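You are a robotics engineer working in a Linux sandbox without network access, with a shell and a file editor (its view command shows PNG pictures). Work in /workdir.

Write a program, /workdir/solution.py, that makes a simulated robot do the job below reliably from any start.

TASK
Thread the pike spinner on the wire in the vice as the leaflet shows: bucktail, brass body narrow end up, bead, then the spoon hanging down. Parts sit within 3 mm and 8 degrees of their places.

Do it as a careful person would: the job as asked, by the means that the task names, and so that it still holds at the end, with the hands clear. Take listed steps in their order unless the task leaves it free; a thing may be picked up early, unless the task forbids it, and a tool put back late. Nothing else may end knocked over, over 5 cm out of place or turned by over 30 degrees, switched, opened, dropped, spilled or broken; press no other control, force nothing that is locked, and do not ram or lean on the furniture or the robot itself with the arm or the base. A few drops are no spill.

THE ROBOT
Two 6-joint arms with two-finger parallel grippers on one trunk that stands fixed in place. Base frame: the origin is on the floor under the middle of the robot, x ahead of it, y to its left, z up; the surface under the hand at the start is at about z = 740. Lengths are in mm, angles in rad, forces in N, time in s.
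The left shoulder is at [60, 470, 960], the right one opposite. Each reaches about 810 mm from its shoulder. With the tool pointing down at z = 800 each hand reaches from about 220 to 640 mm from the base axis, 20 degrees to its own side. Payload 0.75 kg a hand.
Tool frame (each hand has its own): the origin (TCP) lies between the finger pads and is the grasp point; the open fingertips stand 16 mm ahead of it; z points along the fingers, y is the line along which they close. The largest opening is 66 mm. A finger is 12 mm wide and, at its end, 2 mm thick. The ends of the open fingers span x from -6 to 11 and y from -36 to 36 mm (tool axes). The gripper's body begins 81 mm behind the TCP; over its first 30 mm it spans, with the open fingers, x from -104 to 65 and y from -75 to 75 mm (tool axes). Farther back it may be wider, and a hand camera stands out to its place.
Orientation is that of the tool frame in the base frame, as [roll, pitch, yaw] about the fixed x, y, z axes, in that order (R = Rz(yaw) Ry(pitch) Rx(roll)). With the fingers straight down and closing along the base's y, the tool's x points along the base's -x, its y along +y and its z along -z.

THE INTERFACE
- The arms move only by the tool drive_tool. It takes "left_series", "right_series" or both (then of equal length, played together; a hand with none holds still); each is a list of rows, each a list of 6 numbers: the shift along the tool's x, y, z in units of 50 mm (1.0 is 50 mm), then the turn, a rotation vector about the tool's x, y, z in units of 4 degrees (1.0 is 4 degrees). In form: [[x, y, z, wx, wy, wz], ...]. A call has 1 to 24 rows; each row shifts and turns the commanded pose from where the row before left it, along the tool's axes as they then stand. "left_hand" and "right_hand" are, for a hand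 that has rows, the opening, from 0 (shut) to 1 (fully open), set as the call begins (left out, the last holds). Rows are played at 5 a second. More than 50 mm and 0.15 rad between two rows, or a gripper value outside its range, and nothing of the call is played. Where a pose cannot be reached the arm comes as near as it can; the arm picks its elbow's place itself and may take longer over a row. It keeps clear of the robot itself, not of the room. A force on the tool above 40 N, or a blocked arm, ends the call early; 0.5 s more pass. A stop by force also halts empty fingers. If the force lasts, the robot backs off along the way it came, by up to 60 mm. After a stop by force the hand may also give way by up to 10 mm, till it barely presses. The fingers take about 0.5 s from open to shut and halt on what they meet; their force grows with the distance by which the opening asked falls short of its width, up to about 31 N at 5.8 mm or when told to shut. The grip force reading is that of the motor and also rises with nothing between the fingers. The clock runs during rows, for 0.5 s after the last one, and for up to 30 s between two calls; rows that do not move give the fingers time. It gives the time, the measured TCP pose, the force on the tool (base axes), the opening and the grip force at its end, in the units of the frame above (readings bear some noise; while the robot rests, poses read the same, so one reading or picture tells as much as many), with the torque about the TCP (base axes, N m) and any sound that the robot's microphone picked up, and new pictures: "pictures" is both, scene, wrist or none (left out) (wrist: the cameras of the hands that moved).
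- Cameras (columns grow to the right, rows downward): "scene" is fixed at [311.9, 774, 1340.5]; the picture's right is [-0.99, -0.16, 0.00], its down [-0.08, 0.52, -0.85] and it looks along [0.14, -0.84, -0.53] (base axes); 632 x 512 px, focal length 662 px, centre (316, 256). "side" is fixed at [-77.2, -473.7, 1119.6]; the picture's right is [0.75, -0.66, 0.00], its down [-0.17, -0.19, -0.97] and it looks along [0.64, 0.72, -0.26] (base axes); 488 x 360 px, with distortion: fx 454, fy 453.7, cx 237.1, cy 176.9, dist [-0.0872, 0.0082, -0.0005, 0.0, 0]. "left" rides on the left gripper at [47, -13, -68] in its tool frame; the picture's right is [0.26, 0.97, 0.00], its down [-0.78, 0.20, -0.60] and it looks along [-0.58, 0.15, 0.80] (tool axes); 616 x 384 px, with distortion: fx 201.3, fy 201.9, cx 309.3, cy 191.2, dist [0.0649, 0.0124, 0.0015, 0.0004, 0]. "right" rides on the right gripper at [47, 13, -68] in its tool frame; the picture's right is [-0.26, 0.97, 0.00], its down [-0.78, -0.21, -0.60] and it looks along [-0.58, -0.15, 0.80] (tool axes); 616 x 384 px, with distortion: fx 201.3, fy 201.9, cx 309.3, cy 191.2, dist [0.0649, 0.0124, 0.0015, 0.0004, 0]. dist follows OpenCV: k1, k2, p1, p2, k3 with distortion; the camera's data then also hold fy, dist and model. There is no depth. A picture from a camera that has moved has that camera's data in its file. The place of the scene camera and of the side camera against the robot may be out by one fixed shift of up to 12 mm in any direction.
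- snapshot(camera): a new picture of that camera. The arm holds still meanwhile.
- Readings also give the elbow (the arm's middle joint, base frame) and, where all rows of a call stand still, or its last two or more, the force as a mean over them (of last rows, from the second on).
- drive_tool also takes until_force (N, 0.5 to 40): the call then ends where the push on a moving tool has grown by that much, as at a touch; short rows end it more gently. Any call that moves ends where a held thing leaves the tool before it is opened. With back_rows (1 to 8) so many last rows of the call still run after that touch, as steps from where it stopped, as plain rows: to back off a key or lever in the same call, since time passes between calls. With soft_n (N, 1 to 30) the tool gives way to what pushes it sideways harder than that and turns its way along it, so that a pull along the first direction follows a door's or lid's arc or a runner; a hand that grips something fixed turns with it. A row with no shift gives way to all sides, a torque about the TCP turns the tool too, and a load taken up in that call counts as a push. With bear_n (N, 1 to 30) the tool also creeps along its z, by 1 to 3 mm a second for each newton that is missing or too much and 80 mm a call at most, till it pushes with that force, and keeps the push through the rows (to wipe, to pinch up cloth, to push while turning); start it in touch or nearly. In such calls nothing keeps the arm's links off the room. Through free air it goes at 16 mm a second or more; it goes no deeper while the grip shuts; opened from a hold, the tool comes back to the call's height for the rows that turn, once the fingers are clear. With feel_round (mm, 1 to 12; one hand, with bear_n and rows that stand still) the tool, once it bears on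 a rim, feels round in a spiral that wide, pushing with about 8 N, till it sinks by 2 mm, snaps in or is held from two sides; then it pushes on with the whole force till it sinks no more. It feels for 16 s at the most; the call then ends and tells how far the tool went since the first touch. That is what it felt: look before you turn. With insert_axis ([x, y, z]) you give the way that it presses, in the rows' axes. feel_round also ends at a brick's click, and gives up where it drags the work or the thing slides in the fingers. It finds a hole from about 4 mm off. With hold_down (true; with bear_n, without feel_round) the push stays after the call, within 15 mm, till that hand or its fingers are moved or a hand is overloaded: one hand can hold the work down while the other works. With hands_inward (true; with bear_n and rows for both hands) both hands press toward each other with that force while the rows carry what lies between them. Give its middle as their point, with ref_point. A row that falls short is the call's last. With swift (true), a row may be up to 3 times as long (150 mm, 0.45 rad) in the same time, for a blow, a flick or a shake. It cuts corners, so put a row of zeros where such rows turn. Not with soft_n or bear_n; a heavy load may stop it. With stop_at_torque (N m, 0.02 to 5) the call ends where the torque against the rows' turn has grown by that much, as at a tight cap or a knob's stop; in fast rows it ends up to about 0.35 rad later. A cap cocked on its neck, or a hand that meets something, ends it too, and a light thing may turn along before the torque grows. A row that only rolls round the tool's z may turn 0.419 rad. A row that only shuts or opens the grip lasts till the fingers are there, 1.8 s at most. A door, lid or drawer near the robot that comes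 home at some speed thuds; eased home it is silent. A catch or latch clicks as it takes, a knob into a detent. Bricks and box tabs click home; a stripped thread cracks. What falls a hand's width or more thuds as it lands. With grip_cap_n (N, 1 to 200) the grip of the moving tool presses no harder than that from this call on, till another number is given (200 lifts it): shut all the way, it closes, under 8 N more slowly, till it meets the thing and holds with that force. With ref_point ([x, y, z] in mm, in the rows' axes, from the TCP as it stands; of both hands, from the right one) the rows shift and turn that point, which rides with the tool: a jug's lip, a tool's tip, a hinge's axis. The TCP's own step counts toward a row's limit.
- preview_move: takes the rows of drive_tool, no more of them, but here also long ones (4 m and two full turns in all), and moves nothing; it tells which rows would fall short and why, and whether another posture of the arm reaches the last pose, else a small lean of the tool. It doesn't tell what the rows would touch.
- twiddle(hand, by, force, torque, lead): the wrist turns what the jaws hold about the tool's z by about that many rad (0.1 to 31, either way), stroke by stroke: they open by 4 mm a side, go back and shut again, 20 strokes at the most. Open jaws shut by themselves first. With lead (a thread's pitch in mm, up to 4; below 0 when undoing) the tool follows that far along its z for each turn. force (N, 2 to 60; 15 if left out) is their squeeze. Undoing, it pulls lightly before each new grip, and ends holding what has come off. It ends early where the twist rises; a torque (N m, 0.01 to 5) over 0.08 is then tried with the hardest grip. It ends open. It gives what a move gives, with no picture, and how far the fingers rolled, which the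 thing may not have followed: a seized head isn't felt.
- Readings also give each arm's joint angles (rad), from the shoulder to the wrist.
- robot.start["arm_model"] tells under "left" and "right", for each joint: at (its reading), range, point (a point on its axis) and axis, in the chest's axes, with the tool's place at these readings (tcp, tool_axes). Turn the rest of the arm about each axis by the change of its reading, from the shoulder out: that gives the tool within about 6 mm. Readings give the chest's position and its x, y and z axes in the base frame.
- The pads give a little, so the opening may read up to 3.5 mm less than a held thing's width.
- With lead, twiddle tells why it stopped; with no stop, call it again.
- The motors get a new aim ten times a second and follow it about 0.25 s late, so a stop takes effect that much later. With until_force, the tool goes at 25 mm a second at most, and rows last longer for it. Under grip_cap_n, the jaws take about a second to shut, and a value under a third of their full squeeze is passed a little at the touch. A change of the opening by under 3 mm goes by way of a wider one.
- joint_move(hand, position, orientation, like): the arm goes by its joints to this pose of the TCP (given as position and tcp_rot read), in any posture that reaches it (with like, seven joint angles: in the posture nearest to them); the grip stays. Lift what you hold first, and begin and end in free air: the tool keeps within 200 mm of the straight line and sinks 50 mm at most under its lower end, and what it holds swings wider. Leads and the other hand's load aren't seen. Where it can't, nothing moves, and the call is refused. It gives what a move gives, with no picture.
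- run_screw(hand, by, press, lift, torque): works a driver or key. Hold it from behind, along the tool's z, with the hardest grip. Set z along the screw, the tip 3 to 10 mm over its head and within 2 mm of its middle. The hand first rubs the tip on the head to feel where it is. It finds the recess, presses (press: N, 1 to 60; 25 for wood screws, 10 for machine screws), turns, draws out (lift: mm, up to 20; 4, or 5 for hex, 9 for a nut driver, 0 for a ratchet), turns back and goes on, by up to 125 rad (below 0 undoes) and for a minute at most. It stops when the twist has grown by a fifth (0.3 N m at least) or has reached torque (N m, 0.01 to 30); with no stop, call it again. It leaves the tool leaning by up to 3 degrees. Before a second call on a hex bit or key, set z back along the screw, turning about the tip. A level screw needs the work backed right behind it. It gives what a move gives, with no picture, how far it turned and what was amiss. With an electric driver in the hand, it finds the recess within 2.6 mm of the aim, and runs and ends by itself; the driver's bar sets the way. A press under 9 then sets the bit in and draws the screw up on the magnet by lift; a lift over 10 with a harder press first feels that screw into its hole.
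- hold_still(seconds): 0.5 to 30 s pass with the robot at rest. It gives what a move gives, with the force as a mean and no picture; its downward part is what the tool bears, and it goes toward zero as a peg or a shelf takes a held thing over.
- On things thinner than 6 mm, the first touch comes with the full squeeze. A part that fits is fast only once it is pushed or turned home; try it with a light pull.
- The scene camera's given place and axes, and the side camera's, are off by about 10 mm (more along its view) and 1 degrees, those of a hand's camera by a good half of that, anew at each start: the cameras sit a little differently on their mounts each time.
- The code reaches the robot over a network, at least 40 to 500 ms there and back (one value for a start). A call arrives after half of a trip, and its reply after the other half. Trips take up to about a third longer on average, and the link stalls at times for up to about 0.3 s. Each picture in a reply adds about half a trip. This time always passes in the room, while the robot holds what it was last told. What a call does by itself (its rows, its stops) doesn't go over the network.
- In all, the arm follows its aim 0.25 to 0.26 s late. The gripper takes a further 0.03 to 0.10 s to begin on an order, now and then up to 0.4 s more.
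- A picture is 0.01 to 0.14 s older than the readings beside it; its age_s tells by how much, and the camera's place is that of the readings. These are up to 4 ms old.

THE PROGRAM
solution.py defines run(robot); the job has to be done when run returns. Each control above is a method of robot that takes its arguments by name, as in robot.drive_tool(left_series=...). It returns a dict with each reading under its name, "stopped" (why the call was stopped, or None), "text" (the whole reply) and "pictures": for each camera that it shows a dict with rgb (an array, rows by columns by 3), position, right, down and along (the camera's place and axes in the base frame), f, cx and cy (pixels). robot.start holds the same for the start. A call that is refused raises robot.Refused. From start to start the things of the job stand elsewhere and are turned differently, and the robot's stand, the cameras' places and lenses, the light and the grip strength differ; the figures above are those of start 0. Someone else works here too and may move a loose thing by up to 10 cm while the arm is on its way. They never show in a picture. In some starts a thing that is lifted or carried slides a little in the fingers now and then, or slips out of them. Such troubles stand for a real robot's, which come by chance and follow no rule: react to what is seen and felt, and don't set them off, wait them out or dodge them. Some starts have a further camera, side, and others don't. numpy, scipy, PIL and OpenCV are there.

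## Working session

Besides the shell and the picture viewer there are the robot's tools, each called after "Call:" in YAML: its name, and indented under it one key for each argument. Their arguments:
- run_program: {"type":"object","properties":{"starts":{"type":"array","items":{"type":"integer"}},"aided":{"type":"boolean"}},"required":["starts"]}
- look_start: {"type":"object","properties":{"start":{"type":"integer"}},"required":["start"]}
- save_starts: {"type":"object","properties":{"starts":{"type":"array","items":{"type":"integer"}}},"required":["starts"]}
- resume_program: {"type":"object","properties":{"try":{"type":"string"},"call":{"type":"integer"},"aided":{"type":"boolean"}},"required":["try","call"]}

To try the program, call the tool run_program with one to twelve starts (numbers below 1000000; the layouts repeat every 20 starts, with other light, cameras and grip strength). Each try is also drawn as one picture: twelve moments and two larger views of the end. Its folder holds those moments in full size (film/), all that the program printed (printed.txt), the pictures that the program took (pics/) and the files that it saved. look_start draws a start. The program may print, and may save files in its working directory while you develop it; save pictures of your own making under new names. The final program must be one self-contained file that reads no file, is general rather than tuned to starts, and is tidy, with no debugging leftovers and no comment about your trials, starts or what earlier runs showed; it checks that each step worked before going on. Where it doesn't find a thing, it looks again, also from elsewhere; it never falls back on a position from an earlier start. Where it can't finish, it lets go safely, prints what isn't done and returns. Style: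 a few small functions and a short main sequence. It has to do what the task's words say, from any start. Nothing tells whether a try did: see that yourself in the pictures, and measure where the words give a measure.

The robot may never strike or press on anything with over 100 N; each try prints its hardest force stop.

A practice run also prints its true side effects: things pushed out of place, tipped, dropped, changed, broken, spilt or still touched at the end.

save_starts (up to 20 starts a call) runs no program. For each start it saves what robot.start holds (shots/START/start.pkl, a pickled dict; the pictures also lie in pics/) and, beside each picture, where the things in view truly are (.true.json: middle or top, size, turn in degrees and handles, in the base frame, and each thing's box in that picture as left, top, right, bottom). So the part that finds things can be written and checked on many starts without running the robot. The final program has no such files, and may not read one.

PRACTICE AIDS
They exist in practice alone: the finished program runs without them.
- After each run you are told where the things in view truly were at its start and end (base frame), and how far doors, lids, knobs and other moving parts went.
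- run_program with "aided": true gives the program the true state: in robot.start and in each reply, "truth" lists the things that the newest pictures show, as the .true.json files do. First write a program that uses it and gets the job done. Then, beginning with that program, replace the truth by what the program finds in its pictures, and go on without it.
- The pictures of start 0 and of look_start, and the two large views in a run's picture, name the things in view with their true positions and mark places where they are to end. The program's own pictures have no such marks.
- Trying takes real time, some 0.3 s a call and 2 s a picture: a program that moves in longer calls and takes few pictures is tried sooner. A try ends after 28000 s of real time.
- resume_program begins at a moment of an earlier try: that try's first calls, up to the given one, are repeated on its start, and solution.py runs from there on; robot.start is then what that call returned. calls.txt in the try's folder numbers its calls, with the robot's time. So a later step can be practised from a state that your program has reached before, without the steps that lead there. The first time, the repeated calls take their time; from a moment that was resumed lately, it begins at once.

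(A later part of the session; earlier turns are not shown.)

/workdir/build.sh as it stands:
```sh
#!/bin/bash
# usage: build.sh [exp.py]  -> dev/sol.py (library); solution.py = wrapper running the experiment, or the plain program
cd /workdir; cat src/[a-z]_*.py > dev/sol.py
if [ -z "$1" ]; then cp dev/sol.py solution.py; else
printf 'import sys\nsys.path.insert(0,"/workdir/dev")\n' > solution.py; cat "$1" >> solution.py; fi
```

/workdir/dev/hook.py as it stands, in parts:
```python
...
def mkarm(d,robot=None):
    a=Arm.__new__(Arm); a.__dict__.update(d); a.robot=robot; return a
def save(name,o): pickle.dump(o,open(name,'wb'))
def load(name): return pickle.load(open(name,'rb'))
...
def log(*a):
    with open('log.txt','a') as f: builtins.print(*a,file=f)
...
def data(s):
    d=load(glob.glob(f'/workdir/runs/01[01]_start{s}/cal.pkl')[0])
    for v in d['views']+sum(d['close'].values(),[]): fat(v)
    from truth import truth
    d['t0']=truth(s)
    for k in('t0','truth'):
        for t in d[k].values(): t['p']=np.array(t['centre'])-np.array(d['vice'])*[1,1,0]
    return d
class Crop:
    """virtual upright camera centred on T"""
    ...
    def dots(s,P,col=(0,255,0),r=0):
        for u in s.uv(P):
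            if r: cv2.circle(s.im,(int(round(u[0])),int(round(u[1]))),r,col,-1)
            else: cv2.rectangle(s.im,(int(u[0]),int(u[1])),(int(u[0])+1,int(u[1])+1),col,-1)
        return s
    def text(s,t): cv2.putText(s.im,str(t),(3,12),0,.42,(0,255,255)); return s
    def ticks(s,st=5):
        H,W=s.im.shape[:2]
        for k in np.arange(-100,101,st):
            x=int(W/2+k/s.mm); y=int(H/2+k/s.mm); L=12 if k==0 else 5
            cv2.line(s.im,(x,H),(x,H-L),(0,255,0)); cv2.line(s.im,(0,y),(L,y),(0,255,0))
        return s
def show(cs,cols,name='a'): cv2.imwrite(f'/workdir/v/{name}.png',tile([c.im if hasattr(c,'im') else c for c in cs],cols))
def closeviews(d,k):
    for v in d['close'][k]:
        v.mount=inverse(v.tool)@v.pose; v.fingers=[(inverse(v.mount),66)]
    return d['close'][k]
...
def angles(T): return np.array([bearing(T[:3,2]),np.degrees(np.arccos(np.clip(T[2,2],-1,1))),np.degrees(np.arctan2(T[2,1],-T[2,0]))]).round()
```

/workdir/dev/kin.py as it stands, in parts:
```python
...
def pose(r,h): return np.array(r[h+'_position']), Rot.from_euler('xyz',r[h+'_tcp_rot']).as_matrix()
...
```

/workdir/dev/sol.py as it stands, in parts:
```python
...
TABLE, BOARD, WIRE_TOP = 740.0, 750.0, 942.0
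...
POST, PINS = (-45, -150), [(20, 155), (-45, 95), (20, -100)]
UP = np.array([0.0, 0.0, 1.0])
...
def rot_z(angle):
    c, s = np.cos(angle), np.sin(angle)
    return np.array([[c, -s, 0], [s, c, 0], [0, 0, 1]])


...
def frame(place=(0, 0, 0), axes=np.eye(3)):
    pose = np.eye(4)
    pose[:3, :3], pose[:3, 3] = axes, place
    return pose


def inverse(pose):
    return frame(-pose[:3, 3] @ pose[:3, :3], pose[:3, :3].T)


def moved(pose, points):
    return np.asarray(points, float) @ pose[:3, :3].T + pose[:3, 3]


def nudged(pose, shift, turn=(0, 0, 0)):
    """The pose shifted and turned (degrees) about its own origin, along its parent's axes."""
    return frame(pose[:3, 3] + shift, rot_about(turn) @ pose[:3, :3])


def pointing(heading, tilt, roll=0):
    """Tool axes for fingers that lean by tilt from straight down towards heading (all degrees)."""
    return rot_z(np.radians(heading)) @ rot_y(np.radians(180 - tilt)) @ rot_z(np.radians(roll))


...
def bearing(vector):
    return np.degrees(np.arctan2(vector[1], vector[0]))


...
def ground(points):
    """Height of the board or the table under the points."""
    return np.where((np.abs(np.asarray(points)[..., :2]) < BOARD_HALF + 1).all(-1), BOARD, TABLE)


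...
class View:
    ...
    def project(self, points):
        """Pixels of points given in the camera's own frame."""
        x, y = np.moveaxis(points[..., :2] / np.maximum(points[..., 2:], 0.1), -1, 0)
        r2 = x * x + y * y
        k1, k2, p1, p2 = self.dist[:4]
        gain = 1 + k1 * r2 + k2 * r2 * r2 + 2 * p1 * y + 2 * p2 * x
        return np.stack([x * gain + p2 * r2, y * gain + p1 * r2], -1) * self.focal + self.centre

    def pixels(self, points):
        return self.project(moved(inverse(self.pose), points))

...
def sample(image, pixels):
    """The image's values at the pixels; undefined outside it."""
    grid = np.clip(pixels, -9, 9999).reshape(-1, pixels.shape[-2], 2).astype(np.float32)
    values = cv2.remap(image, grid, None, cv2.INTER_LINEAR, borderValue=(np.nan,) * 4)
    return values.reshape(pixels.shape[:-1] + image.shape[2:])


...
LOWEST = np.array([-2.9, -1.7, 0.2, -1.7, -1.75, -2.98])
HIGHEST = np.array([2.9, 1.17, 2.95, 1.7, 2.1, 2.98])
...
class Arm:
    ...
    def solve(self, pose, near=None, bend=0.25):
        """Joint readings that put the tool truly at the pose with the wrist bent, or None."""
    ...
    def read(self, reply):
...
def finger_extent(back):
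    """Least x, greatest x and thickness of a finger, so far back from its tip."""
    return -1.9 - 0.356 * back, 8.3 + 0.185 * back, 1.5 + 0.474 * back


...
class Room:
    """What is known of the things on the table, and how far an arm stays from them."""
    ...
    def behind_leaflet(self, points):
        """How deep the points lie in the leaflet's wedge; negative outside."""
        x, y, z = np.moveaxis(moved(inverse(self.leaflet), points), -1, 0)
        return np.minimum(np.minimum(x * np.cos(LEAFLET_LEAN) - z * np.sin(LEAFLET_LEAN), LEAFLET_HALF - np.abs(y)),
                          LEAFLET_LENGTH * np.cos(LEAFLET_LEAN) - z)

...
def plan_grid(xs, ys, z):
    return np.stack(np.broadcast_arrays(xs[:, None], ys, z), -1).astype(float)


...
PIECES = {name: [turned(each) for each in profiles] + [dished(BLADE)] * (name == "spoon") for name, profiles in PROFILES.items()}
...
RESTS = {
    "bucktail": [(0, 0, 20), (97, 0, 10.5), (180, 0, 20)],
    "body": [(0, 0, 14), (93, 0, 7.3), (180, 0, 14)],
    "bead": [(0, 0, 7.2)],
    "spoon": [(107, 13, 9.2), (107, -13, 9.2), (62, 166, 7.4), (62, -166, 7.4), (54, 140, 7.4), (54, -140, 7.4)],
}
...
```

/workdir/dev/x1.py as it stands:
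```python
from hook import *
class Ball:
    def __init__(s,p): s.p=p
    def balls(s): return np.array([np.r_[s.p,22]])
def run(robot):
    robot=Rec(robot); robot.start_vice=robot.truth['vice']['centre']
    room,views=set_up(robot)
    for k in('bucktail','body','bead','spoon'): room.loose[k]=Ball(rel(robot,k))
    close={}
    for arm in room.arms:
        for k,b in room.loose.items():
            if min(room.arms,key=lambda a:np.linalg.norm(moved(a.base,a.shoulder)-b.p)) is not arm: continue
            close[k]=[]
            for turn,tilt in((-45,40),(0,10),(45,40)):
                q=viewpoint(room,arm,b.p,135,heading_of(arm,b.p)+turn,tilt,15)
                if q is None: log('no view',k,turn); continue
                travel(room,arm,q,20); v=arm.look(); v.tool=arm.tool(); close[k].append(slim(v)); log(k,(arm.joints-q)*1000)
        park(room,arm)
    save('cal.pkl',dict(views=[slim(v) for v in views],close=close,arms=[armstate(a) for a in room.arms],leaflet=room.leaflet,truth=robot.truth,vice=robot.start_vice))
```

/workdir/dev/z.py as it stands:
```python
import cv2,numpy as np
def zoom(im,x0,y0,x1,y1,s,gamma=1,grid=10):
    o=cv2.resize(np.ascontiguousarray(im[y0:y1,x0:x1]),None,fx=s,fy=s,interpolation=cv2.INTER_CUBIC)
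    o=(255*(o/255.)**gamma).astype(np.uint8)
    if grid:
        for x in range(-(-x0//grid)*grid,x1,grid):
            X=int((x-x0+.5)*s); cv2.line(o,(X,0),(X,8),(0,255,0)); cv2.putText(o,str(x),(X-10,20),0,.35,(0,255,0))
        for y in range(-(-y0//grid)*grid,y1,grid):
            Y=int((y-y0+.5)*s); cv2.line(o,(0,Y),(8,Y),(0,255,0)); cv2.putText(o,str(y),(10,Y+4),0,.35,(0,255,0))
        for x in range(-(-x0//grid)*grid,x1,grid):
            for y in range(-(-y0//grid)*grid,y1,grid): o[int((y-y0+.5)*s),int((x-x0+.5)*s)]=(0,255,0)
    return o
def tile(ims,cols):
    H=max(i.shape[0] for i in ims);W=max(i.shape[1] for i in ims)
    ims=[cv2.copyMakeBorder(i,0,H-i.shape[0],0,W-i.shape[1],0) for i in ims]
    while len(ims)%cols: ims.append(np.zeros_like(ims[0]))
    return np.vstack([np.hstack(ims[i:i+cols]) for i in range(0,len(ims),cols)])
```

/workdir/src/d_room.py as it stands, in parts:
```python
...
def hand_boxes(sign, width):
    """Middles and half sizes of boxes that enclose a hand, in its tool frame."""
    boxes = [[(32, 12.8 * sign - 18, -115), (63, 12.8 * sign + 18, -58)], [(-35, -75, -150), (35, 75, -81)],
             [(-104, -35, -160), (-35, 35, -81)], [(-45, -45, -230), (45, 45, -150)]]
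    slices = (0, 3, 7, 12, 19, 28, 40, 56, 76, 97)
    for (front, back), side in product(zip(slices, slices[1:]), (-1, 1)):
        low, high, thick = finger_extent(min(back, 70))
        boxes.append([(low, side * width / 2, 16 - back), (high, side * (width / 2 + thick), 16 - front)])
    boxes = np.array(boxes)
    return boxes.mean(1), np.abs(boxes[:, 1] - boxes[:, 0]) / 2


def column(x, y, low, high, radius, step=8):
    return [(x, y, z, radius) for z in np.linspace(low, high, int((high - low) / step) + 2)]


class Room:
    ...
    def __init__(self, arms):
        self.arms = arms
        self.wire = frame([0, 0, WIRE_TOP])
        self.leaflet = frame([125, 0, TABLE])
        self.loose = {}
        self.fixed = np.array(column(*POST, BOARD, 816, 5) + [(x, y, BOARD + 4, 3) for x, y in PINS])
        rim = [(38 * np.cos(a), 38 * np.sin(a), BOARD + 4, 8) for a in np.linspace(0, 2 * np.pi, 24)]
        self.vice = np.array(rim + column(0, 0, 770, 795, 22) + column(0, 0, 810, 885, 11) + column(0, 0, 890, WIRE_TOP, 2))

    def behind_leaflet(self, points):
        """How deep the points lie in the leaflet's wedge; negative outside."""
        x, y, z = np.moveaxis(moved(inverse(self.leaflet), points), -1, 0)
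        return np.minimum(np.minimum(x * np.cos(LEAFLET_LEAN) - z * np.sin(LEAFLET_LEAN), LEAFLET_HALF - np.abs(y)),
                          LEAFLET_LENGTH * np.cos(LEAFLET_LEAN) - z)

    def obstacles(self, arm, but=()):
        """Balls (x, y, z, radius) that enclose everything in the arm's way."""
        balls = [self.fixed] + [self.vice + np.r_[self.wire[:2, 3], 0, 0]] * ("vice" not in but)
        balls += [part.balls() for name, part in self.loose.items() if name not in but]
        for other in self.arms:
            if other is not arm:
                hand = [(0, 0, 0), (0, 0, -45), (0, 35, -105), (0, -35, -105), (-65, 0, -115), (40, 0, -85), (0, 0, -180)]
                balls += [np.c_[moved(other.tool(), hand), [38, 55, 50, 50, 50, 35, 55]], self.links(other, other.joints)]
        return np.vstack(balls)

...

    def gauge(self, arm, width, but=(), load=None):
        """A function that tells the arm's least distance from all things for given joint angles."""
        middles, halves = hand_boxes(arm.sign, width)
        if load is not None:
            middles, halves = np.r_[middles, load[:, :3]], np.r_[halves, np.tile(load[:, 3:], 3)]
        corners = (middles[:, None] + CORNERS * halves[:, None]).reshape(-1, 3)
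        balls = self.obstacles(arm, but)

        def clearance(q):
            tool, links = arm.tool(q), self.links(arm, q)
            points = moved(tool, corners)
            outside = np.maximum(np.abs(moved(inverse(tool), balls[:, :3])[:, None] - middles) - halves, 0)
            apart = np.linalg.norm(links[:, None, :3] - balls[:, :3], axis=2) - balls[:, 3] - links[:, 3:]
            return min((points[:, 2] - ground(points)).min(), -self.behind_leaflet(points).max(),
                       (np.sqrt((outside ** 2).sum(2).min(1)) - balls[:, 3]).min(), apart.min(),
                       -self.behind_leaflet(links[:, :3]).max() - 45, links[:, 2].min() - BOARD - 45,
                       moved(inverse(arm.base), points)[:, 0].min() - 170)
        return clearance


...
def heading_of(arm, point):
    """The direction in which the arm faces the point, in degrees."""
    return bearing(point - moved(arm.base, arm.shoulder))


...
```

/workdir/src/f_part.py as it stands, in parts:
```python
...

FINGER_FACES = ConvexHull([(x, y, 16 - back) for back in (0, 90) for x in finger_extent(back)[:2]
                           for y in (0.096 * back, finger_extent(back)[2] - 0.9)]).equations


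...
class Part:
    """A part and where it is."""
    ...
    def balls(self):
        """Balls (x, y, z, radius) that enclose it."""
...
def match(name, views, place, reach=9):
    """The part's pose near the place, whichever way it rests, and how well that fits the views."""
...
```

View /workdir/v/a.png

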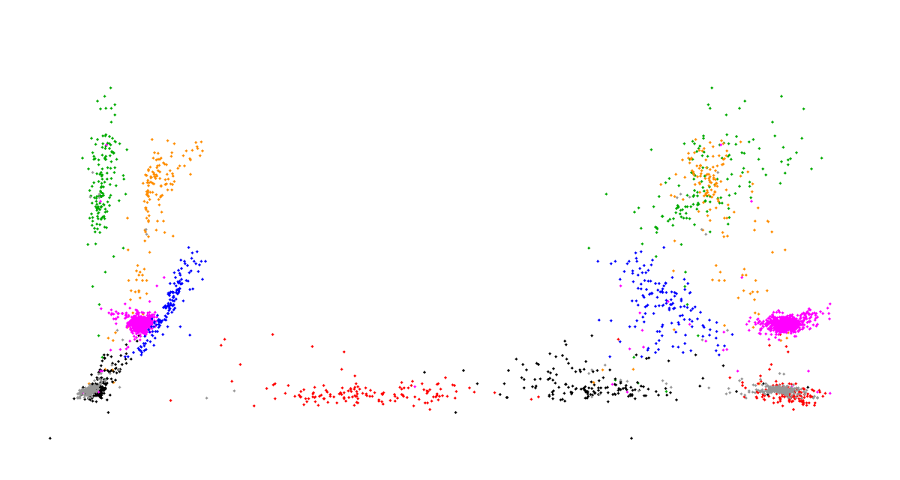

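```bash
cd /workdir; cat > src/g_find.py <<'E'
# ---------------------------------------------------------------- finding the parts

def ramp(values, low, high):
    return np.clip((values - low) / (high - low), 0, 1)


def likeness(view, name):
    """For each pixel, how much it looks like the part (for the spoon, like its black sleeve), from 0 to 1."""
    board = sample(view.rgb, view.pixels(plan_grid(np.arange(-100, 101, 5), np.arange(-200, 201, 5), BOARD))).reshape(-1, 3)
    board = board[board.max(1) > 45]
    white = np.median(board, axis=0) if len(board) > 150 else np.full(3, np.median(view.light))
    red, green, blue = np.moveaxis(np.log((view.rgb + 8) / (white + 8)), -1, 0)
    reddish, yellowish = red - green, green - blue
    if name == "bucktail":
        return ramp(reddish, 0.24, 0.16) * ramp(yellowish, 0.45, 0.7)
    if name == "body":
        return ramp(reddish, 0.16, 0.24) * ramp(yellowish - reddish, 0.25, 0.5) * ramp(yellowish, 0.55, 0.8)
    if name == "bead":
        return ramp(reddish - yellowish, 0.5, 0.9)
    return ramp(red, -0.7, -1.3) * ramp(reddish, 0.4, 0.25) * ramp(yellowish, 0.5, 0.3)


def evidence(room, name, views, points):
    """How much the views agree that the part is at each of the points, and how many of them show the point."""
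    total, count = 0, 0
    for view in views:
        like = likeness(view, name).astype(np.float32)
        if name == "spoon":
            like -= cv2.morphologyEx(like, cv2.MORPH_OPEN, np.ones((27, 27)))
        for (tool, width), side in product(view.fingers[:1], (-1, 1)):
            finger = view.project(moved(tool, (FINGER + [0, width / 2, 0]) * [1, side, 1]))
            like[cv2.fillConvexPoly(np.zeros(like.shape, np.uint8), cv2.convexHull(finger.astype(np.int32)), 1) > 0] = np.nan
        seen = sample(like, view.pixels(points))
        total, count = total + np.nan_to_num(seen), count + np.isfinite(seen)
    return total / np.maximum(count + 0.5, 1), count


def sightings(room, name, views):
    """Places where the part may be, with the likeliest first."""
    points = plan_grid(np.arange(-320, 300, 2), np.arange(-440, 440, 2), 0)
    points[..., 2] = cv2.dilate(ground(points), np.ones((5, 5))) + 7.5
    score = cv2.blur(evidence(room, name, views, points)[0].astype(np.float32), (3, 3))
    if name == "spoon":
        score -= 1.5 * cv2.blur(score, (13, 13)) - 0.25 * score
    score[room.behind_leaflet(points) > -3] = 0
    others = [(POST, 11), (room.wire[:2, 3], 50 if name == "spoon" else 14)]
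    for place, radius in others + [(ball[:2], 9) for part in room.loose.values() if (name, part.name) == ("spoon", "bucktail")
                                   for ball in part.balls()]:
        score[np.linalg.norm(points[..., :2] - place, axis=2) < radius] = 0
    places = []
    while len(places) < 3 and score.max() > 0.25:
        peak = points.reshape(-1, 3)[score.argmax()]
        near = np.linalg.norm(points - peak, axis=2) < 22
        places.append(np.average(points[near], axis=0, weights=np.maximum(score[near] - 0.6 * score.max(), 0)))
        score[near] = 0
    return places


def locate(room, name, views):
    """The part's likeliest pose in the views and how well it fits them; None where nothing looks like it."""
    fits = []
    for place in sightings(room, name, views):
        showing = [view for view in views if evidence(room, name, [view], place[None, None])[1].all()]
        fits.append(match(name, sorted(showing, key=lambda view: np.linalg.norm(view.pose[:3, 3] - place))[:4], place))
        if fits[-1][1] > 0.6:
            break
    return max(fits, key=lambda fit: fit[1], default=(None, 0))


E
python3 - <<'E'
s=open('/workdir/src/f_part.py').read()
s=s.replace('''FINGER_FACES = ConvexHull([(x, y, 16 - back) for back in (0, 90) for x in finger_extent(back)[:2]
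                           for y in (0.096 * back, finger_extent(back)[2] - 0.9)]).equations
''','''FINGER = np.array([(x, y, 16 - back) for back in (0, 60) for x in finger_extent(back)[:2]
                   for y in (0.096 * back, finger_extent(back)[2] - 0.9)])
FINGER_FACES = ConvexHull(FINGER).equations
''')
open('/workdir/src/f_part.py','w').write(s)
E
./build.sh dev/x1.py; cd dev; cat >> hook.py <<'E'
def dataroom(d):
    arms=[mkarm(a) for a in d['arms']]; room=Room(arms); room.leaflet=d['leaflet']
    for v in d['views']: v.fingers=[]
    for v in d['views'][:-1]:
        a=min(arms,key=lambda a:np.abs(a.tool(v.joints)@a.mount-v.pose).max()); v.fingers=[(inverse(a.mount),66)]
    return room
E
cat > t6.py <<'E'
from hook import *
import sys
for s in map(int,sys.argv[1:]):
    d=data(s); room=dataroom(d); o=[]; t=time.time()
    for k in('bucktail','body','bead','spoon'):
        n=len(sightings(room,k,d['views'])); T,q=locate(room,k,d['views'])
        if T is None: o.append('NONE'); continue
        room.loose[k]=Part(k,T); e=np.linalg.norm(moved(T,[7,0,-20.5] if k=='spoon' else [0,0,0])-d['t0'][k]['p'])
        T2,q2=locate(room,k,closeviews(d,k)); mv=np.abs(d['t0'][k]['p']-d['truth'][k]['p']).max()>2
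        e2=-1 if T2 is None else np.linalg.norm(moved(T2,[7,0,-20.5] if k=='spoon' else [0,0,0])-d['t0'][k]['p'])
        o.append('%d e%.0f t%d q%.2f / %s e%.0f t%d q%.2f'%(n,e,angles(T)[1]-d['t0'][k]['tilt'],q,'MV'*int(mv),e2,0 if T2 is None else angles(T2)[1]-d['t0'][k]['tilt'],q2))
    print(s,' | '.join(o),round(time.time()-t))
E
export OMP_NUM_THREADS=1 OPENBLAS_NUM_THREADS=1; (python3 t6.py 0 1 2 3 4 5 6 7 8 9 > /tmp/a.txt 2>&1 &  python3 t6.py 10 11 12 13 14 15 16 17 18 19 > /tmp/b.txt 2>&1; wait); cat /tmp/a.txt /tmp/b.txt
```

```text
0 2 e1 t1 q0.89 /  e2 t0 q0.86 | 2 e1 t2 q0.98 /  e2 t0 q0.92 | 1 e0 t7 q1.00 /  e2 t3 q0.99 | 3 e3 t1 q0.80 /  e3 t1 q0.86 18
1 2 e1 t1 q0.98 /  e2 t0 q0.87 | 1 e1 t2 q0.90 /  e2 t1 q0.80 | 1 e2 t3 q0.87 /  e3 t1 q0.89 | 3 e2 t1 q0.89 /  e2 t0 q0.86 16
2 2 e1 t0 q0.98 / MV e55 t0 q0.95 | 2 e3 t168 q0.91 /  e1 t1 q0.73 | 1 e0 t4 q0.99 /  e1 t2 q0.92 | 3 e0 t0 q0.92 /  e1 t-1 q0.94 21
3 2 e1 t1 q0.94 /  e1 t0 q0.91 | 1 e3 t177 q0.91 /  e1 t0 q0.70 | 1 e0 t2 q0.86 /  e2 t1 q0.99 | 3 e1 t1 q0.87 /  e359 t42 q0.61 24
4 2 e1 t0 q0.91 /  e2 t0 q0.80 | 2 e0 t2 q0.99 /  e3 t1 q0.87 | 1 e1 t3 q0.87 /  e2 t1 q0.99 | 3 e1 t0 q0.84 /  e2 t0 q0.93 18
5 1 e1 t1 q0.87 /  e1 t0 q0.85 | 2 e4 t-7 q0.77 /  e1 t0 q0.91 | 1 e1 t2 q0.91 /  e1 t5 q0.92 | 3 e1 t0 q0.78 /  e2 t0 q0.89 19
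6 1 e0 t1 q0.92 /  e2 t0 q0.89 | 1 e1 t3 q0.89 /  e2 t1 q0.90 | 1 e1 t1 q0.87 / MV e3 t3 q0.69 | 3 e1 t3 q0.91 /  e5 t0 q0.73 19
7 1 e1 t1 q0.88 /  e1 t1 q0.86 | 2 e1 t2 q0.79 /  e3 t1 q0.84 | 1 e1 t3 q0.97 /  e1 t4 q0.95 | 3 e2 t0 q0.85 /  e5 t-1 q0.86 14
8 2 e1 t0 q0.91 /  e2 t0 q0.86 | 2 e3 t176 q0.86 /  e2 t1 q0.74 | 1 e1 t2 q0.98 /  e3 t1 q0.93 | 2 e2 t6 q0.89 /  e2 t0 q0.92 13
9 2 e1 t0 q0.82 /  e3 t0 q0.92 | 1 e2 t6 q0.89 / MV e57 t2 q0.95 | 1 e6 t5 q0.79 /  e3 t2 q0.87 | 3 e1 t0 q0.87 /  e1 t0 q0.89 18
10 1 e1 t1 q0.90 /  e2 t1 q0.87 | 2 e4 t20 q0.78 /  e1 t0 q0.88 | 2 e1 t5 q0.92 /  e2 t2 q0.88 | 1 e1 t1 q0.82 /  e1 t0 q0.93 18
11 2 e1 t4 q0.76 /  e5 t1 q0.83 | 2 e1 t1 q0.92 /  e3 t2 q0.86 | 1 e1 t1 q0.91 /  e4 t2 q0.97 | 3 e1 t0 q0.74 /  e2 t0 q0.84 16
12 2 e1 t1 q0.89 /  e1 t0 q0.87 | 1 e1 t4 q0.96 / MV e71 t2 q1.00 | 1 e1 t2 q0.97 /  e2 t1 q0.99 | 3 e5 t0 q0.83 /  e3 t0 q0.88 22
13 1 e1 t1 q0.78 /  e1 t0 q0.93 | 1 e2 t173 q0.74 /  e1 t2 q0.80 | 1 e3 t1 q0.66 /  e4 t5 q0.84 | 3 e3 t-1 q0.83 /  e2 t0 q0.91 24
14 2 e0 t2 q0.85 /  e1 t1 q0.92 | 1 e2 t1 q0.82 / MV e58 t5 q0.80 | 1 e2 t2 q0.99 /  e3 t3 q0.78 | 3 e1 t0 q0.83 /  e3 t1 q0.89 18
15 1 e2 t1 q0.75 /  e2 t0 q0.88 | 1 e1 t2 q0.80 /  e2 t1 q0.86 | 1 e1 t0 q0.99 /  e2 t2 q0.97 | 2 e1 t0 q0.89 /  e1 t1 q0.91 19
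16 2 e5 t-3 q0.77 /  e3 t0 q0.86 | 3 e3 t167 q0.94 /  e2 t1 q0.81 | 1 e2 t1 q0.70 /  e3 t3 q0.78 | 3 e0 t0 q0.84 /  e2 t-6 q0.75 20
17 3 e1 t1 q0.75 /  e1 t0 q0.88 | 1 e1 t1 q0.96 / MV e91 t2 q0.60 | 1 e1 t4 q0.86 /  e3 t1 q0.98 | 3 e2 t0 q0.94 /  e1 t0 q0.90 16
18 2 e5 t-9 q0.75 /  e1 t-7 q0.64 | 1 e1 t4 q0.86 / MV e1 t1 q0.95 | 1 e1 t-85 q0.89 /  e2 t-94 q0.84 | 3 e1 t1 q0.85 /  e1 t0 q0.90 15
19 3 e1 t1 q0.92 /  e1 t0 q0.94 | 2 e1 t1 q0.90 /  e1 t1 q0.95 | 1 e1 t1 q0.97 /  e1 t4 q0.94 | 3 e1 t1 q0.75 /  e408 t-13 q0.92 15
```

```bash
cd /workdir; python3 - <<'E'
s=open('src/d_room.py').read()
a=s.index('        self.fixed ='); b=s.index('    def behind_leaflet')
s=s[:a]+'''        self.scene = None
        self.fixed = np.array(column(*POST, BOARD, 816, 9) + [(x, y, BOARD + 4, 5) for x, y in PINS])
        disc = [(r * np.cos(a), r * np.sin(a), BOARD + 4, 10) for r in (22, 38) for a in np.linspace(0, 2 * np.pi, r * 2 // 3)]
        self.vice = np.array(disc + column(0, 0, 770, 780, 20))
        self.stack = np.array(column(0, 0, 795, 850, 15) + column(0, 0, 860, 900, 11) + column(0, 0, 905, WIRE_TOP, 4))

'''+s[b:]
s=s.replace('''[self.fixed] + [self.vice + np.r_[self.wire[:2, 3], 0, 0]] * ("vice" not in but)''','''[self.fixed, self.vice + shift] + [self.stack + shift] * ("stack" not in but)''')
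s=s.replace('''in the arm's way."""
''','''in the arm's way."""
        shift = np.r_[self.wire[:2, 3], 0, 0]
''')
s=s.replace('''-self.behind_leaflet(points).max(),
''','''-self.behind_leaflet(points).max() - 4,
''')
s=s.replace("    slices = (0, 3, 7,","    slices = (0, 1, 4, 8,").replace("8, 12, 19","8, 13, 19")
open('src/d_room.py','w').write(s)
s=open('src/g_find.py').read()
s=s.replace('''        seen = sample(like, view.pixels(points))
''','''        seen = sample(like, view.pixels(points))
        if view.fingers:
            seen[np.linalg.norm(points - view.pose[:3, 3], axis=-1) > 2.2 * (view.pose[2, 3] - TABLE) + 20] = np.nan
''')
open('src/g_find.py','w').write(s)
E
cat > src/h_plan.py <<'E'
# ---------------------------------------------------------------- choosing a grasp

# Height on the part at which it is gripped, its width there, the heights of its two ends, and its place on the wire.
GRIP_AT = {"bucktail": -7, "body": -4, "bead": 0, "spoon": 1.5}
WIDTH = {"bucktail": 22, "body": 14.8, "bead": 15.4, "spoon": 9.2}
HALF_LENGTH = {"bucktail": 20, "body": 14, "bead": 7, "spoon": 7}
SEAT = {"bucktail": 828, "body": 862, "bead": 883, "spoon": 897}
RUN_UP = 32


class Grasp:
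    """A way to take a part: hold is the part's pose in the tool's frame, opening the fingers' gap on the way in."""

    def __init__(self, arm, hold, width, opening, cost):
        self.arm, self.hold, self.width, self.opening, self.cost = arm, hold, width, opening, cost
        self.heading = None

    def tool_for(self, pose):
        return pose @ inverse(self.hold)


def hold_at(name, spin, tilt, depth, endwise=False):
    """The part's pose in the tool's frame, with the finger ends reaching past its middle by depth."""
    axes = pointing(spin, tilt, 90 * endwise)
    point = [0, 0, 0 if endwise else GRIP_AT[name]]
    return inverse(frame(point - axes @ [3.2, 0, 16 - depth], axes))


def pinches_blade(hold):
    """Whether fingers shut on the spoon's sleeve would come down on its blade."""
    blade = PIECES["spoon"][1]
    x, y, z = moved(hold, np.r_[blade, (blade[7:] + blade[:-7]) / 2]).T
    low, high, thick = finger_extent(16 - z)
    return ((z < 17) & (x > low - 0.5) & (x < high + 0.5) & (np.abs(y) > WIDTH["spoon"] / 2 + 0.096 * (16 - z))).any()


def follow(arm, poses, bend=0.25):
    """Joint angles for poses that are passed one after the other without a turn of the wrist, or None."""
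    path = [arm.solve(poses[0], bend=bend)]
    for pose in poses[1:]:
        if path[-1] is None:
            return None
        path.append(arm.solve(pose, path[-1], bend=bend))
    return None if path[-1] is None or np.abs(np.diff(path, axis=0)).max() > 0.6 else np.array(path)


def strain(path):
    """How near a path comes to a straight wrist, a straight elbow or the end of a joint's range."""
    return (3 * max(0, 0.55 - np.abs(path[:, 4]).min()) + 2 * max(0, 0.65 - path[:, 2].min())
            + 2 * max(0, 0.25 - np.minimum(path - LOWEST, HIGHEST - path)[:, [1, 3, 4, 5]].min()))


def way_in(tool):
    """Tool poses for a grasp: at the part, lifted off it, and drawn back from it."""
    return [tool, nudged(tool, 14 * UP), tool @ frame([0, 0, -RUN_UP])]


def grasps(room, part, tilts, endwise=False):
    """All feasible grasps of the part as it lies, the best first."""
    found = []
    width = 2 * HALF_LENGTH[part.name] if endwise else WIDTH[part.name]
    for arm in room.arms:
        gauges = {gap: room.gauge(arm, width + gap, but=[part.name], alone=True) for gap in (16, 9)}
        for tilt, spin in product(tilts, range(0, 360, 8)):
            axes = part.pose[:3, :3] @ pointing(spin, tilt, 90 * endwise)
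            if axes[2, 2] > -0.55 or abs(axes[2, 1]) > 0.4:
                continue
            for depth, gap in product((8, 6, 4.5, 3), gauges):
                hold = hold_at(part.name, spin, tilt, depth, endwise)
                path = follow(arm, way_in(part.pose @ inverse(hold)))
                if path is None:
                    break
                clear = gauges[gap](path[0])
                if clear > 1 and gauges[gap](path[2]) > 6 and not (part.name == "spoon" and pinches_blade(hold)):
                    cost = strain(path) + 0.25 * max(0, 6 - depth) + 0.04 * (16 - gap) + 2 * abs(axes[2, 1])
                    cost += 0.05 * max(0, 20 - gauges[gap](path[2]))
                    found.append(Grasp(arm, hold, width, width + gap, cost))
                    break
    return sorted(found, key=lambda grasp: grasp.cost)


def on_wire(room, height, turn):
    """The pose of a part on the wire's line, with its origin at that height and turned by so many degrees."""
    return room.wire @ frame([0, 0, height - WIRE_TOP], rot_z(np.radians(turn)))


def spin_for(hold, heading):
    """The turn of a held part on the wire at which the hand comes from that heading."""
    return heading - bearing(inverse(hold)[:3, 2])


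def best_heading(room, name, arm, hold):
    """The cost of threading a part so held, and the heading from which the hand best comes; None if it cannot."""
    clearance = room.gauge(arm, WIDTH[name] + 12, but=["stack", name], alone=True)
    facing, options = heading_of(arm, room.wire[:3, 3]), []
    for heading in facing + np.arange(-70, 71, 10):
        tools = [on_wire(room, z, spin_for(hold, heading)) @ inverse(hold)
                 for z in np.linspace(WIRE_TOP + HALF_LENGTH[name] + 25, SEAT[name] - 3, 4)]
        path = follow(arm, tools + [tools[-1] @ frame([0, 0, -RUN_UP])])
        if path is not None and clearance(path[3]) > 5 and clearance(path[0]) > 20:
            crowding = max(0, (heading - facing) * arm.sign * -1) / 50
            options.append((strain(path) + np.ptp(path[:4, 3]) + abs(heading - facing) / 100 + crowding, heading))
    return min(options, default=None)


def threading_grasp(room, part):
    """The best grasp that lets the same hand thread the part, or None."""
    options, headings = [], {}
    for grasp in grasps(room, part, [sign * tilt for sign in (1, -1) for tilt in range(34, 111, 6)]):
        up = grasp.hold[:3, 2]
        key = (grasp.arm.side, round(up[0], 2), round(up[2], 2))
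        if key not in headings:
            headings[key] = best_heading(room, part.name, grasp.arm, grasp.hold)
        if headings[key]:
            cost, grasp.heading = headings[key]
            grasp.cost += cost + 0.8 * (up[0] > 0) + 2 * max(0, -up[2] - 0.65) + 2 * max(0, up[2])
            options.append(grasp)
    return min(options, key=lambda grasp: grasp.cost, default=None)


E
python3 - <<'E'
s=open('/workdir/src/d_room.py').read()
s=s.replace("def obstacles(self, arm, but=()):","def obstacles(self, arm, but, alone):").replace("if other is not arm:","if other is not arm and not alone:")
s=s.replace("but=(), load=None):","but=(), load=None, alone=False):").replace("self.obstacles(arm, but)","self.obstacles(arm, but, alone)")
open('/workdir/src/d_room.py','w').write(s)
E
./build.sh dev/x1.py; cd dev; cat > t7.py <<'E'
from hook import *
import sys,os
for s in map(int,sys.argv[1:]):
    d=data(s); room=dataroom(d); o=[]; t=time.time()
    if os.path.exists(f'/tmp/loose{s}.pkl'): room.loose=load(f'/tmp/loose{s}.pkl')
    else:
        for k in('bucktail','body','bead','spoon'):
            T,q=locate(room,k,d['views'])
            if np.abs(d['t0'][k]['p']-d['truth'][k]['p']).max()<2: T,q=match(k,closeviews(d,k),T[:3,3])
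            if d['t0'][k]['tilt']==0: T=frame([*T[:2,3],ground(T[:3,3])+RESTS[k][0][2]])
            room.loose[k]=Part(k,T)
        save(f'/tmp/loose{s}.pkl',room.loose)
    t=time.time()
    for k in list(room.loose):
        g=threading_grasp(room,room.loose[k])
        if g is None: o.append('NONE(%d,%d)'%(len(grasps(room,room.loose[k],range(-170,181,10))),len(grasps(room,room.loose[k],range(40,141,10),True))))
        else:
            up=g.hold[:3,2]; o.append('%s th%d d%.1f gap%d h%d c%.1f'%(g.arm.side[0],np.degrees(np.arctan2(-up[0],-up[2])),16-moved(g.hold,[0,0,GRIP_AT[k]])[2],g.opening-g.width+.1,g.heading-heading_of(g.arm,np.zeros(3)),g.cost))
        del room.loose[k]
    print(s,' | '.join(o),round(time.time()-t))
E
cat > par.sh <<'E'
export OMP_NUM_THREADS=1 OPENBLAS_NUM_THREADS=1; (python3 $1 0 1 2 3 4 5 6 7 8 9 > /tmp/a.txt 2>&1 &  python3 $1 10 11 12 13 14 15 16 17 18 19 > /tmp/b.txt 2>&1; wait); cat /tmp/a.txt /tmp/b.txt
E
bash par.sh t7.py
```

```text
0 l th34 d8.0 gap16 h0 c0.6 | r th45 d6.0 gap16 h0 c0.4 | l th34 d3.0 gap16 h0 c1.1 | NONE(1,0) 10
1 NONE(0,0) | l th52 d6.0 gap16 h-49 c0.7 | NONE(243,0) | NONE(41,1) 13
2 l th34 d8.0 gap16 h0 c0.6 | r th40 d6.0 gap16 h0 c0.3 | l th34 d3.0 gap16 h0 c1.1 | r th88 d6.0 gap16 h0 c0.1 8
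3 r th34 d8.0 gap16 h0 c0.5 | r th34 d6.0 gap16 h0 c0.4 | l th40 d3.0 gap16 h0 c1.0 | r th45 d4.5 gap9 h30 c1.2 9
4 l th34 d8.0 gap16 h0 c0.6 | l th45 d6.0 gap16 h-29 c1.0 | r th40 d3.0 gap16 h0 c1.0 | l th94 d6.0 gap16 h0 c0.4 5
5 l th40 d8.0 gap16 h0 c0.6 | r th88 d6.0 gap16 h-10 c0.4 | r th34 d3.0 gap16 h0 c1.1 | l th82 d4.5 gap16 h0 c1.1 9
6 l th52 d8.0 gap16 h-60 c0.8 | l th52 d6.0 gap16 h-50 c0.7 | l th34 d3.0 gap9 h0 c1.7 | NONE(12,5) 12
7 l th52 d8.0 gap16 h-59 c0.8 | NONE(42,0) | l th34 d3.0 gap16 h0 c1.2 | r th76 d4.5 gap16 h20 c2.0 9
8 l th34 d8.0 gap16 h0 c0.5 | l th34 d6.0 gap16 h0 c0.4 | l th34 d3.0 gap16 h0 c1.3 | l th106 d4.5 gap16 h0 c1.8 5
9 r th40 d8.0 gap16 h0 c0.6 | r th40 d6.0 gap16 h0 c0.7 | l th45 d3.0 gap16 h-30 c2.2 | l th100 d6.0 gap16 h0 c0.5 10
10 r th40 d8.0 gap16 h0 c0.5 | NONE(0,0) | l th34 d3.0 gap16 h0 c1.1 | r th106 d3.0 gap9 h-10 c3.8 6
11 l th52 d8.0 gap16 h-59 c0.8 | l th52 d6.0 gap16 h-49 c0.7 | l th52 d3.0 gap16 h-39 c1.4 | l th76 d6.0 gap16 h0 c0.3 12
12 r th34 d8.0 gap16 h0 c0.6 | l th40 d6.0 gap16 h0 c0.3 | r th34 d3.0 gap16 h0 c1.1 | NONE(6,0) 10
13 r th40 d8.0 gap16 h0 c0.5 | l th52 d4.5 gap16 h-30 c0.9 | l th40 d3.0 gap16 h0 c1.0 | r th52 d4.5 gap16 h30 c1.4 10
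14 l th52 d8.0 gap16 h-49 c0.7 | r th40 d6.0 gap16 h0 c0.4 | l th52 d3.0 gap16 h-39 c1.7 | l th82 d3.0 gap16 h0 c1.0 7
15 l th34 d8.0 gap16 h0 c0.6 | l th34 d6.0 gap16 h0 c0.4 | r th40 d3.0 gap16 h0 c1.0 | l th88 d4.5 gap16 h0 c0.9 8
16 l th88 d8.0 gap16 h0 c0.4 | l th40 d6.0 gap16 h0 c0.3 | r th40 d3.0 gap16 h0 c1.2 | r th45 d6.0 gap9 h0 c1.2 6
17 l th40 d8.0 gap16 h0 c0.7 | l th40 d6.0 gap16 h0 c0.5 | l th40 d3.0 gap16 h0 c1.5 | r th94 d6.0 gap16 h0 c0.9 6
18 NONE(11,0) | r th34 d6.0 gap16 h0 c0.6 | l th45 d6.0 gap16 h-19 c0.6 | r th100 d6.0 gap16 h0 c1.0 5
19 l th52 d8.0 gap16 h-60 c0.8 | l th52 d6.0 gap16 h-50 c0.9 | l th52 d3.0 gap16 h-40 c1.4 | l th52 d6.0 gap16 h-40 c0.7 9
```

```bash
cd /workdir/dev; cat > t8.py <<'E'
from hook import *
from collections import Counter
for s,k in((0,'spoon'),(6,'spoon'),(12,'spoon'),(1,'bucktail'),(10,'body'),(18,'bucktail')):
    d=data(s); room=dataroom(d); L=load(f'/tmp/loose{s}.pkl'); ks=list(L); room.loose={n:L[n] for n in ks[ks.index(k):]}; part=L[k]
    print(s,k,part.pose[:3,3],angles(part.pose),'leaf',room.leaflet[:3,3])
    for arm in room.arms:
        G=room.gauge(arm,WIDTH[k]+9,but=[k],alone=True); C={}
        for tilt,spin in product(range(-170,181,10),range(0,360,8)):
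            axes=part.pose[:3,:3]@pointing(spin,tilt)
            if axes[2,2]>-.55 or abs(axes[2,1])>.4: continue
            hold=hold_at(k,spin,tilt,3); W=way_in(part.pose@inverse(hold)); p=follow(arm,W)
            r='far' if follow(arm,W[:1],0) is None else 'far2' if follow(arm,W,0) is None else 'bend' if p is None else 'c%d'%G(p[0]) if G(p[0])<1 else 'hit2' if G(p[2])<6 else 'pinch' if k=='spoon' and pinches_blade(hold) else 'ok'
            if r!='far': C.setdefault(tilt,Counter())[r[:1] if r[0]=='c' else r]+=1
        print(' ',arm.side,round(np.linalg.norm((moved(arm.base,arm.shoulder)-part.pose[:3,3])[:2])),round(heading_of(arm,part.pose[:3,3])),{t:dict(c) for t,c in C.items()})
E
python3 t8.py
```

```text
0 spoon [-60.97 -61.36 755.96] [ 13. 108.  14.] leaf [169.  10. 740.]Traceback (most recent call last):
  File "/workdir/dev/t8.py", line 12, in <module>
    r='far' if follow(arm,W[:1],0) is None else 'far2' if follow(arm,W,0) is None else 'bend' if p is None else 'c%d'%G(p[0]) if G(p[0])<1 else 'hit2' if G(p[2])<6 else 'pinch' if k=='spoon' and pinches_blade(hold) else 'ok'
               ~~~~~~^^^^^^^^^^^^^
  File "/workdir/dev/sol.py", line 886, in follow
    return None if path[-1] is None or np.abs(np.diff(path, axis=0)).max() > 0.6 else np.array(path)
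                                       ~~~~~~~~~~~~~~~~~~~~~~~~~~~~~~~~~^^
    return umr_maximum(a, axis, None, out, keepdims, initial, where)
ValueError: zero-size array to reduction operation maximum which has no identity
```

```bash
cd /workdir/dev; wc -l sol.py; sed -i 's/follow(arm,W\[:1\],0)/arm.solve(W[0],bend=0)/' t8.py; python3 t8.py
```

```text
962 sol.py
0 spoon [-60.97 -61.36 755.96] [ 13. 108.  14.] leaf [169.  10. 740.]
  left 624 -50 {-160: {'c': 3}, -150: {'c': 4}, -140: {'c': 4}, -130: {'c': 3}, -120: {'c': 3}, -110: {'c': 2}, -100: {'c': 2}, -90: {'c': 1}, 100: {'c': 1}, 110: {'c': 2}, 120: {'c': 2}, 130: {'c': 3}, 140: {'c': 3}, 150: {'c': 3}, 160: {'c': 3}}
  right 620 48 {-160: {'c': 6}, -150: {'c': 6}, -140: {'c': 6}, -130: {'c': 5}, -120: {'c': 3, 'ok': 1}, -110: {'c': 2}, 110: {'c': 2}, 120: {'c': 3}, 130: {'c': 5}, 140: {'c': 6}, 150: {'c': 6}, 160: {'c': 6}}
6 spoon [ 90.95  61.05 762.32] [-11. 107.  13.] leaf [157.   3. 740.]
  left 605 -25 {-160: {'c': 6}, -150: {'bend': 4, 'c': 3}, -140: {'far2': 1, 'bend': 1, 'c': 5}, -130: {'ok': 1, 'c': 5}, -120: {'ok': 2, 'c': 4}, -110: {'ok': 3}, 110: {'c': 1, 'ok': 1}, 120: {'c': 3, 'ok': 3}, 130: {'c': 4, 'ok': 2}, 140: {'c': 5, 'bend': 1}, 150: {'c': 3, 'far2': 1, 'bend': 2}, 160: {'c': 6}}
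  right 875 51 {}
12 spoon [-42.67 100.46 756.56] [-11. 107.  12.] leaf [154.   7. 740.]
  left 594 -45 {-160: {'c': 7}, -150: {'c': 7}, -140: {'bend': 1, 'c': 6}, -130: {'c': 7}, -120: {'c': 6}, -110: {'c': 4}, -100: {'c': 2}, 100: {'c': 1}, 110: {'c': 3}, 120: {'c': 5}, 130: {'c': 6}, 140: {'c': 6}, 150: {'c': 6}, 160: {'c': 6}}
  right 668 51 {-150: {'c': 1}, -140: {'c': 1}, -130: {'c': 1}, -120: {'c': 1}, -110: {'c': 1}, 120: {'c': 1}, 130: {'c': 1}, 140: {'c': 1}, 150: {'c': 1}}
1 bucktail [ 36.35 -76.95 770.  ] [  0.   0. 180.] leaf [167.5  -3.  740. ]
  left 640 -38 {-50: {'c': 11, 'bend': 4}, -40: {'c': 13, 'bend': 1}, -30: {'c': 14}, -20: {'c': 12}, 20: {'c': 11}, 30: {'c': 15}, 40: {'c': 14, 'bend': 1}, 50: {'c': 11, 'bend': 4}}
  right 731 48 {-50: {'bend': 3, 'c': 1}, 50: {'bend': 3}}
10 body [148.91 109.51 746.81] [ 0. 93. -3.] leaf [185.5   6.  740. ]
  left 688 -27 {-140: {'bend': 1, 'c': 4}, -130: {'bend': 1, 'c': 3}, -120: {'c': 3}, 120: {'c': 1}, 130: {'c': 3}, 140: {'c': 3, 'bend': 1}}
  right 874 46 {}
18 bucktail [ 137.71 -124.21  749.8 ] [ 6. 99.  5.] leaf [169.   0. 740.]
  left 869 -47 {}
  right 659 27 {-150: {'c': 6}, -140: {'c': 4, 'bend': 2}, -130: {'c': 3, 'hit2': 3}, -120: {'ok': 4}, 120: {'ok': 3, 'c': 1}, 130: {'ok': 4, 'c': 2}, 140: {'ok': 2, 'bend': 2, 'c': 2}, 150: {'c': 6}}
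```

```bash
cd /workdir/dev; python3 - <<'E'
from hook import *
cs=[]
for s,k,p in[(12,'spoon',(-45,95,753)),(8,'body',(-45,95,753)),(1,'bucktail',(20,-100,753)),(5,'bucktail',(20,155,753)),(9,'body',(-45,-150,785)),(4,'spoon',(0,0,790))]:
    d=data(s)
    for v in d['close'][k]:
        c=Crop(v,p,.13 if p[2]<760 else .4,(260,260)).ticks().text((s,k))
        if p[2]<760: c.dots(np.array([[*p[:2],750],[*p[:2],757]]))
        cs.append(c)
show(cs,6)
E
```

```text
(no output)
```

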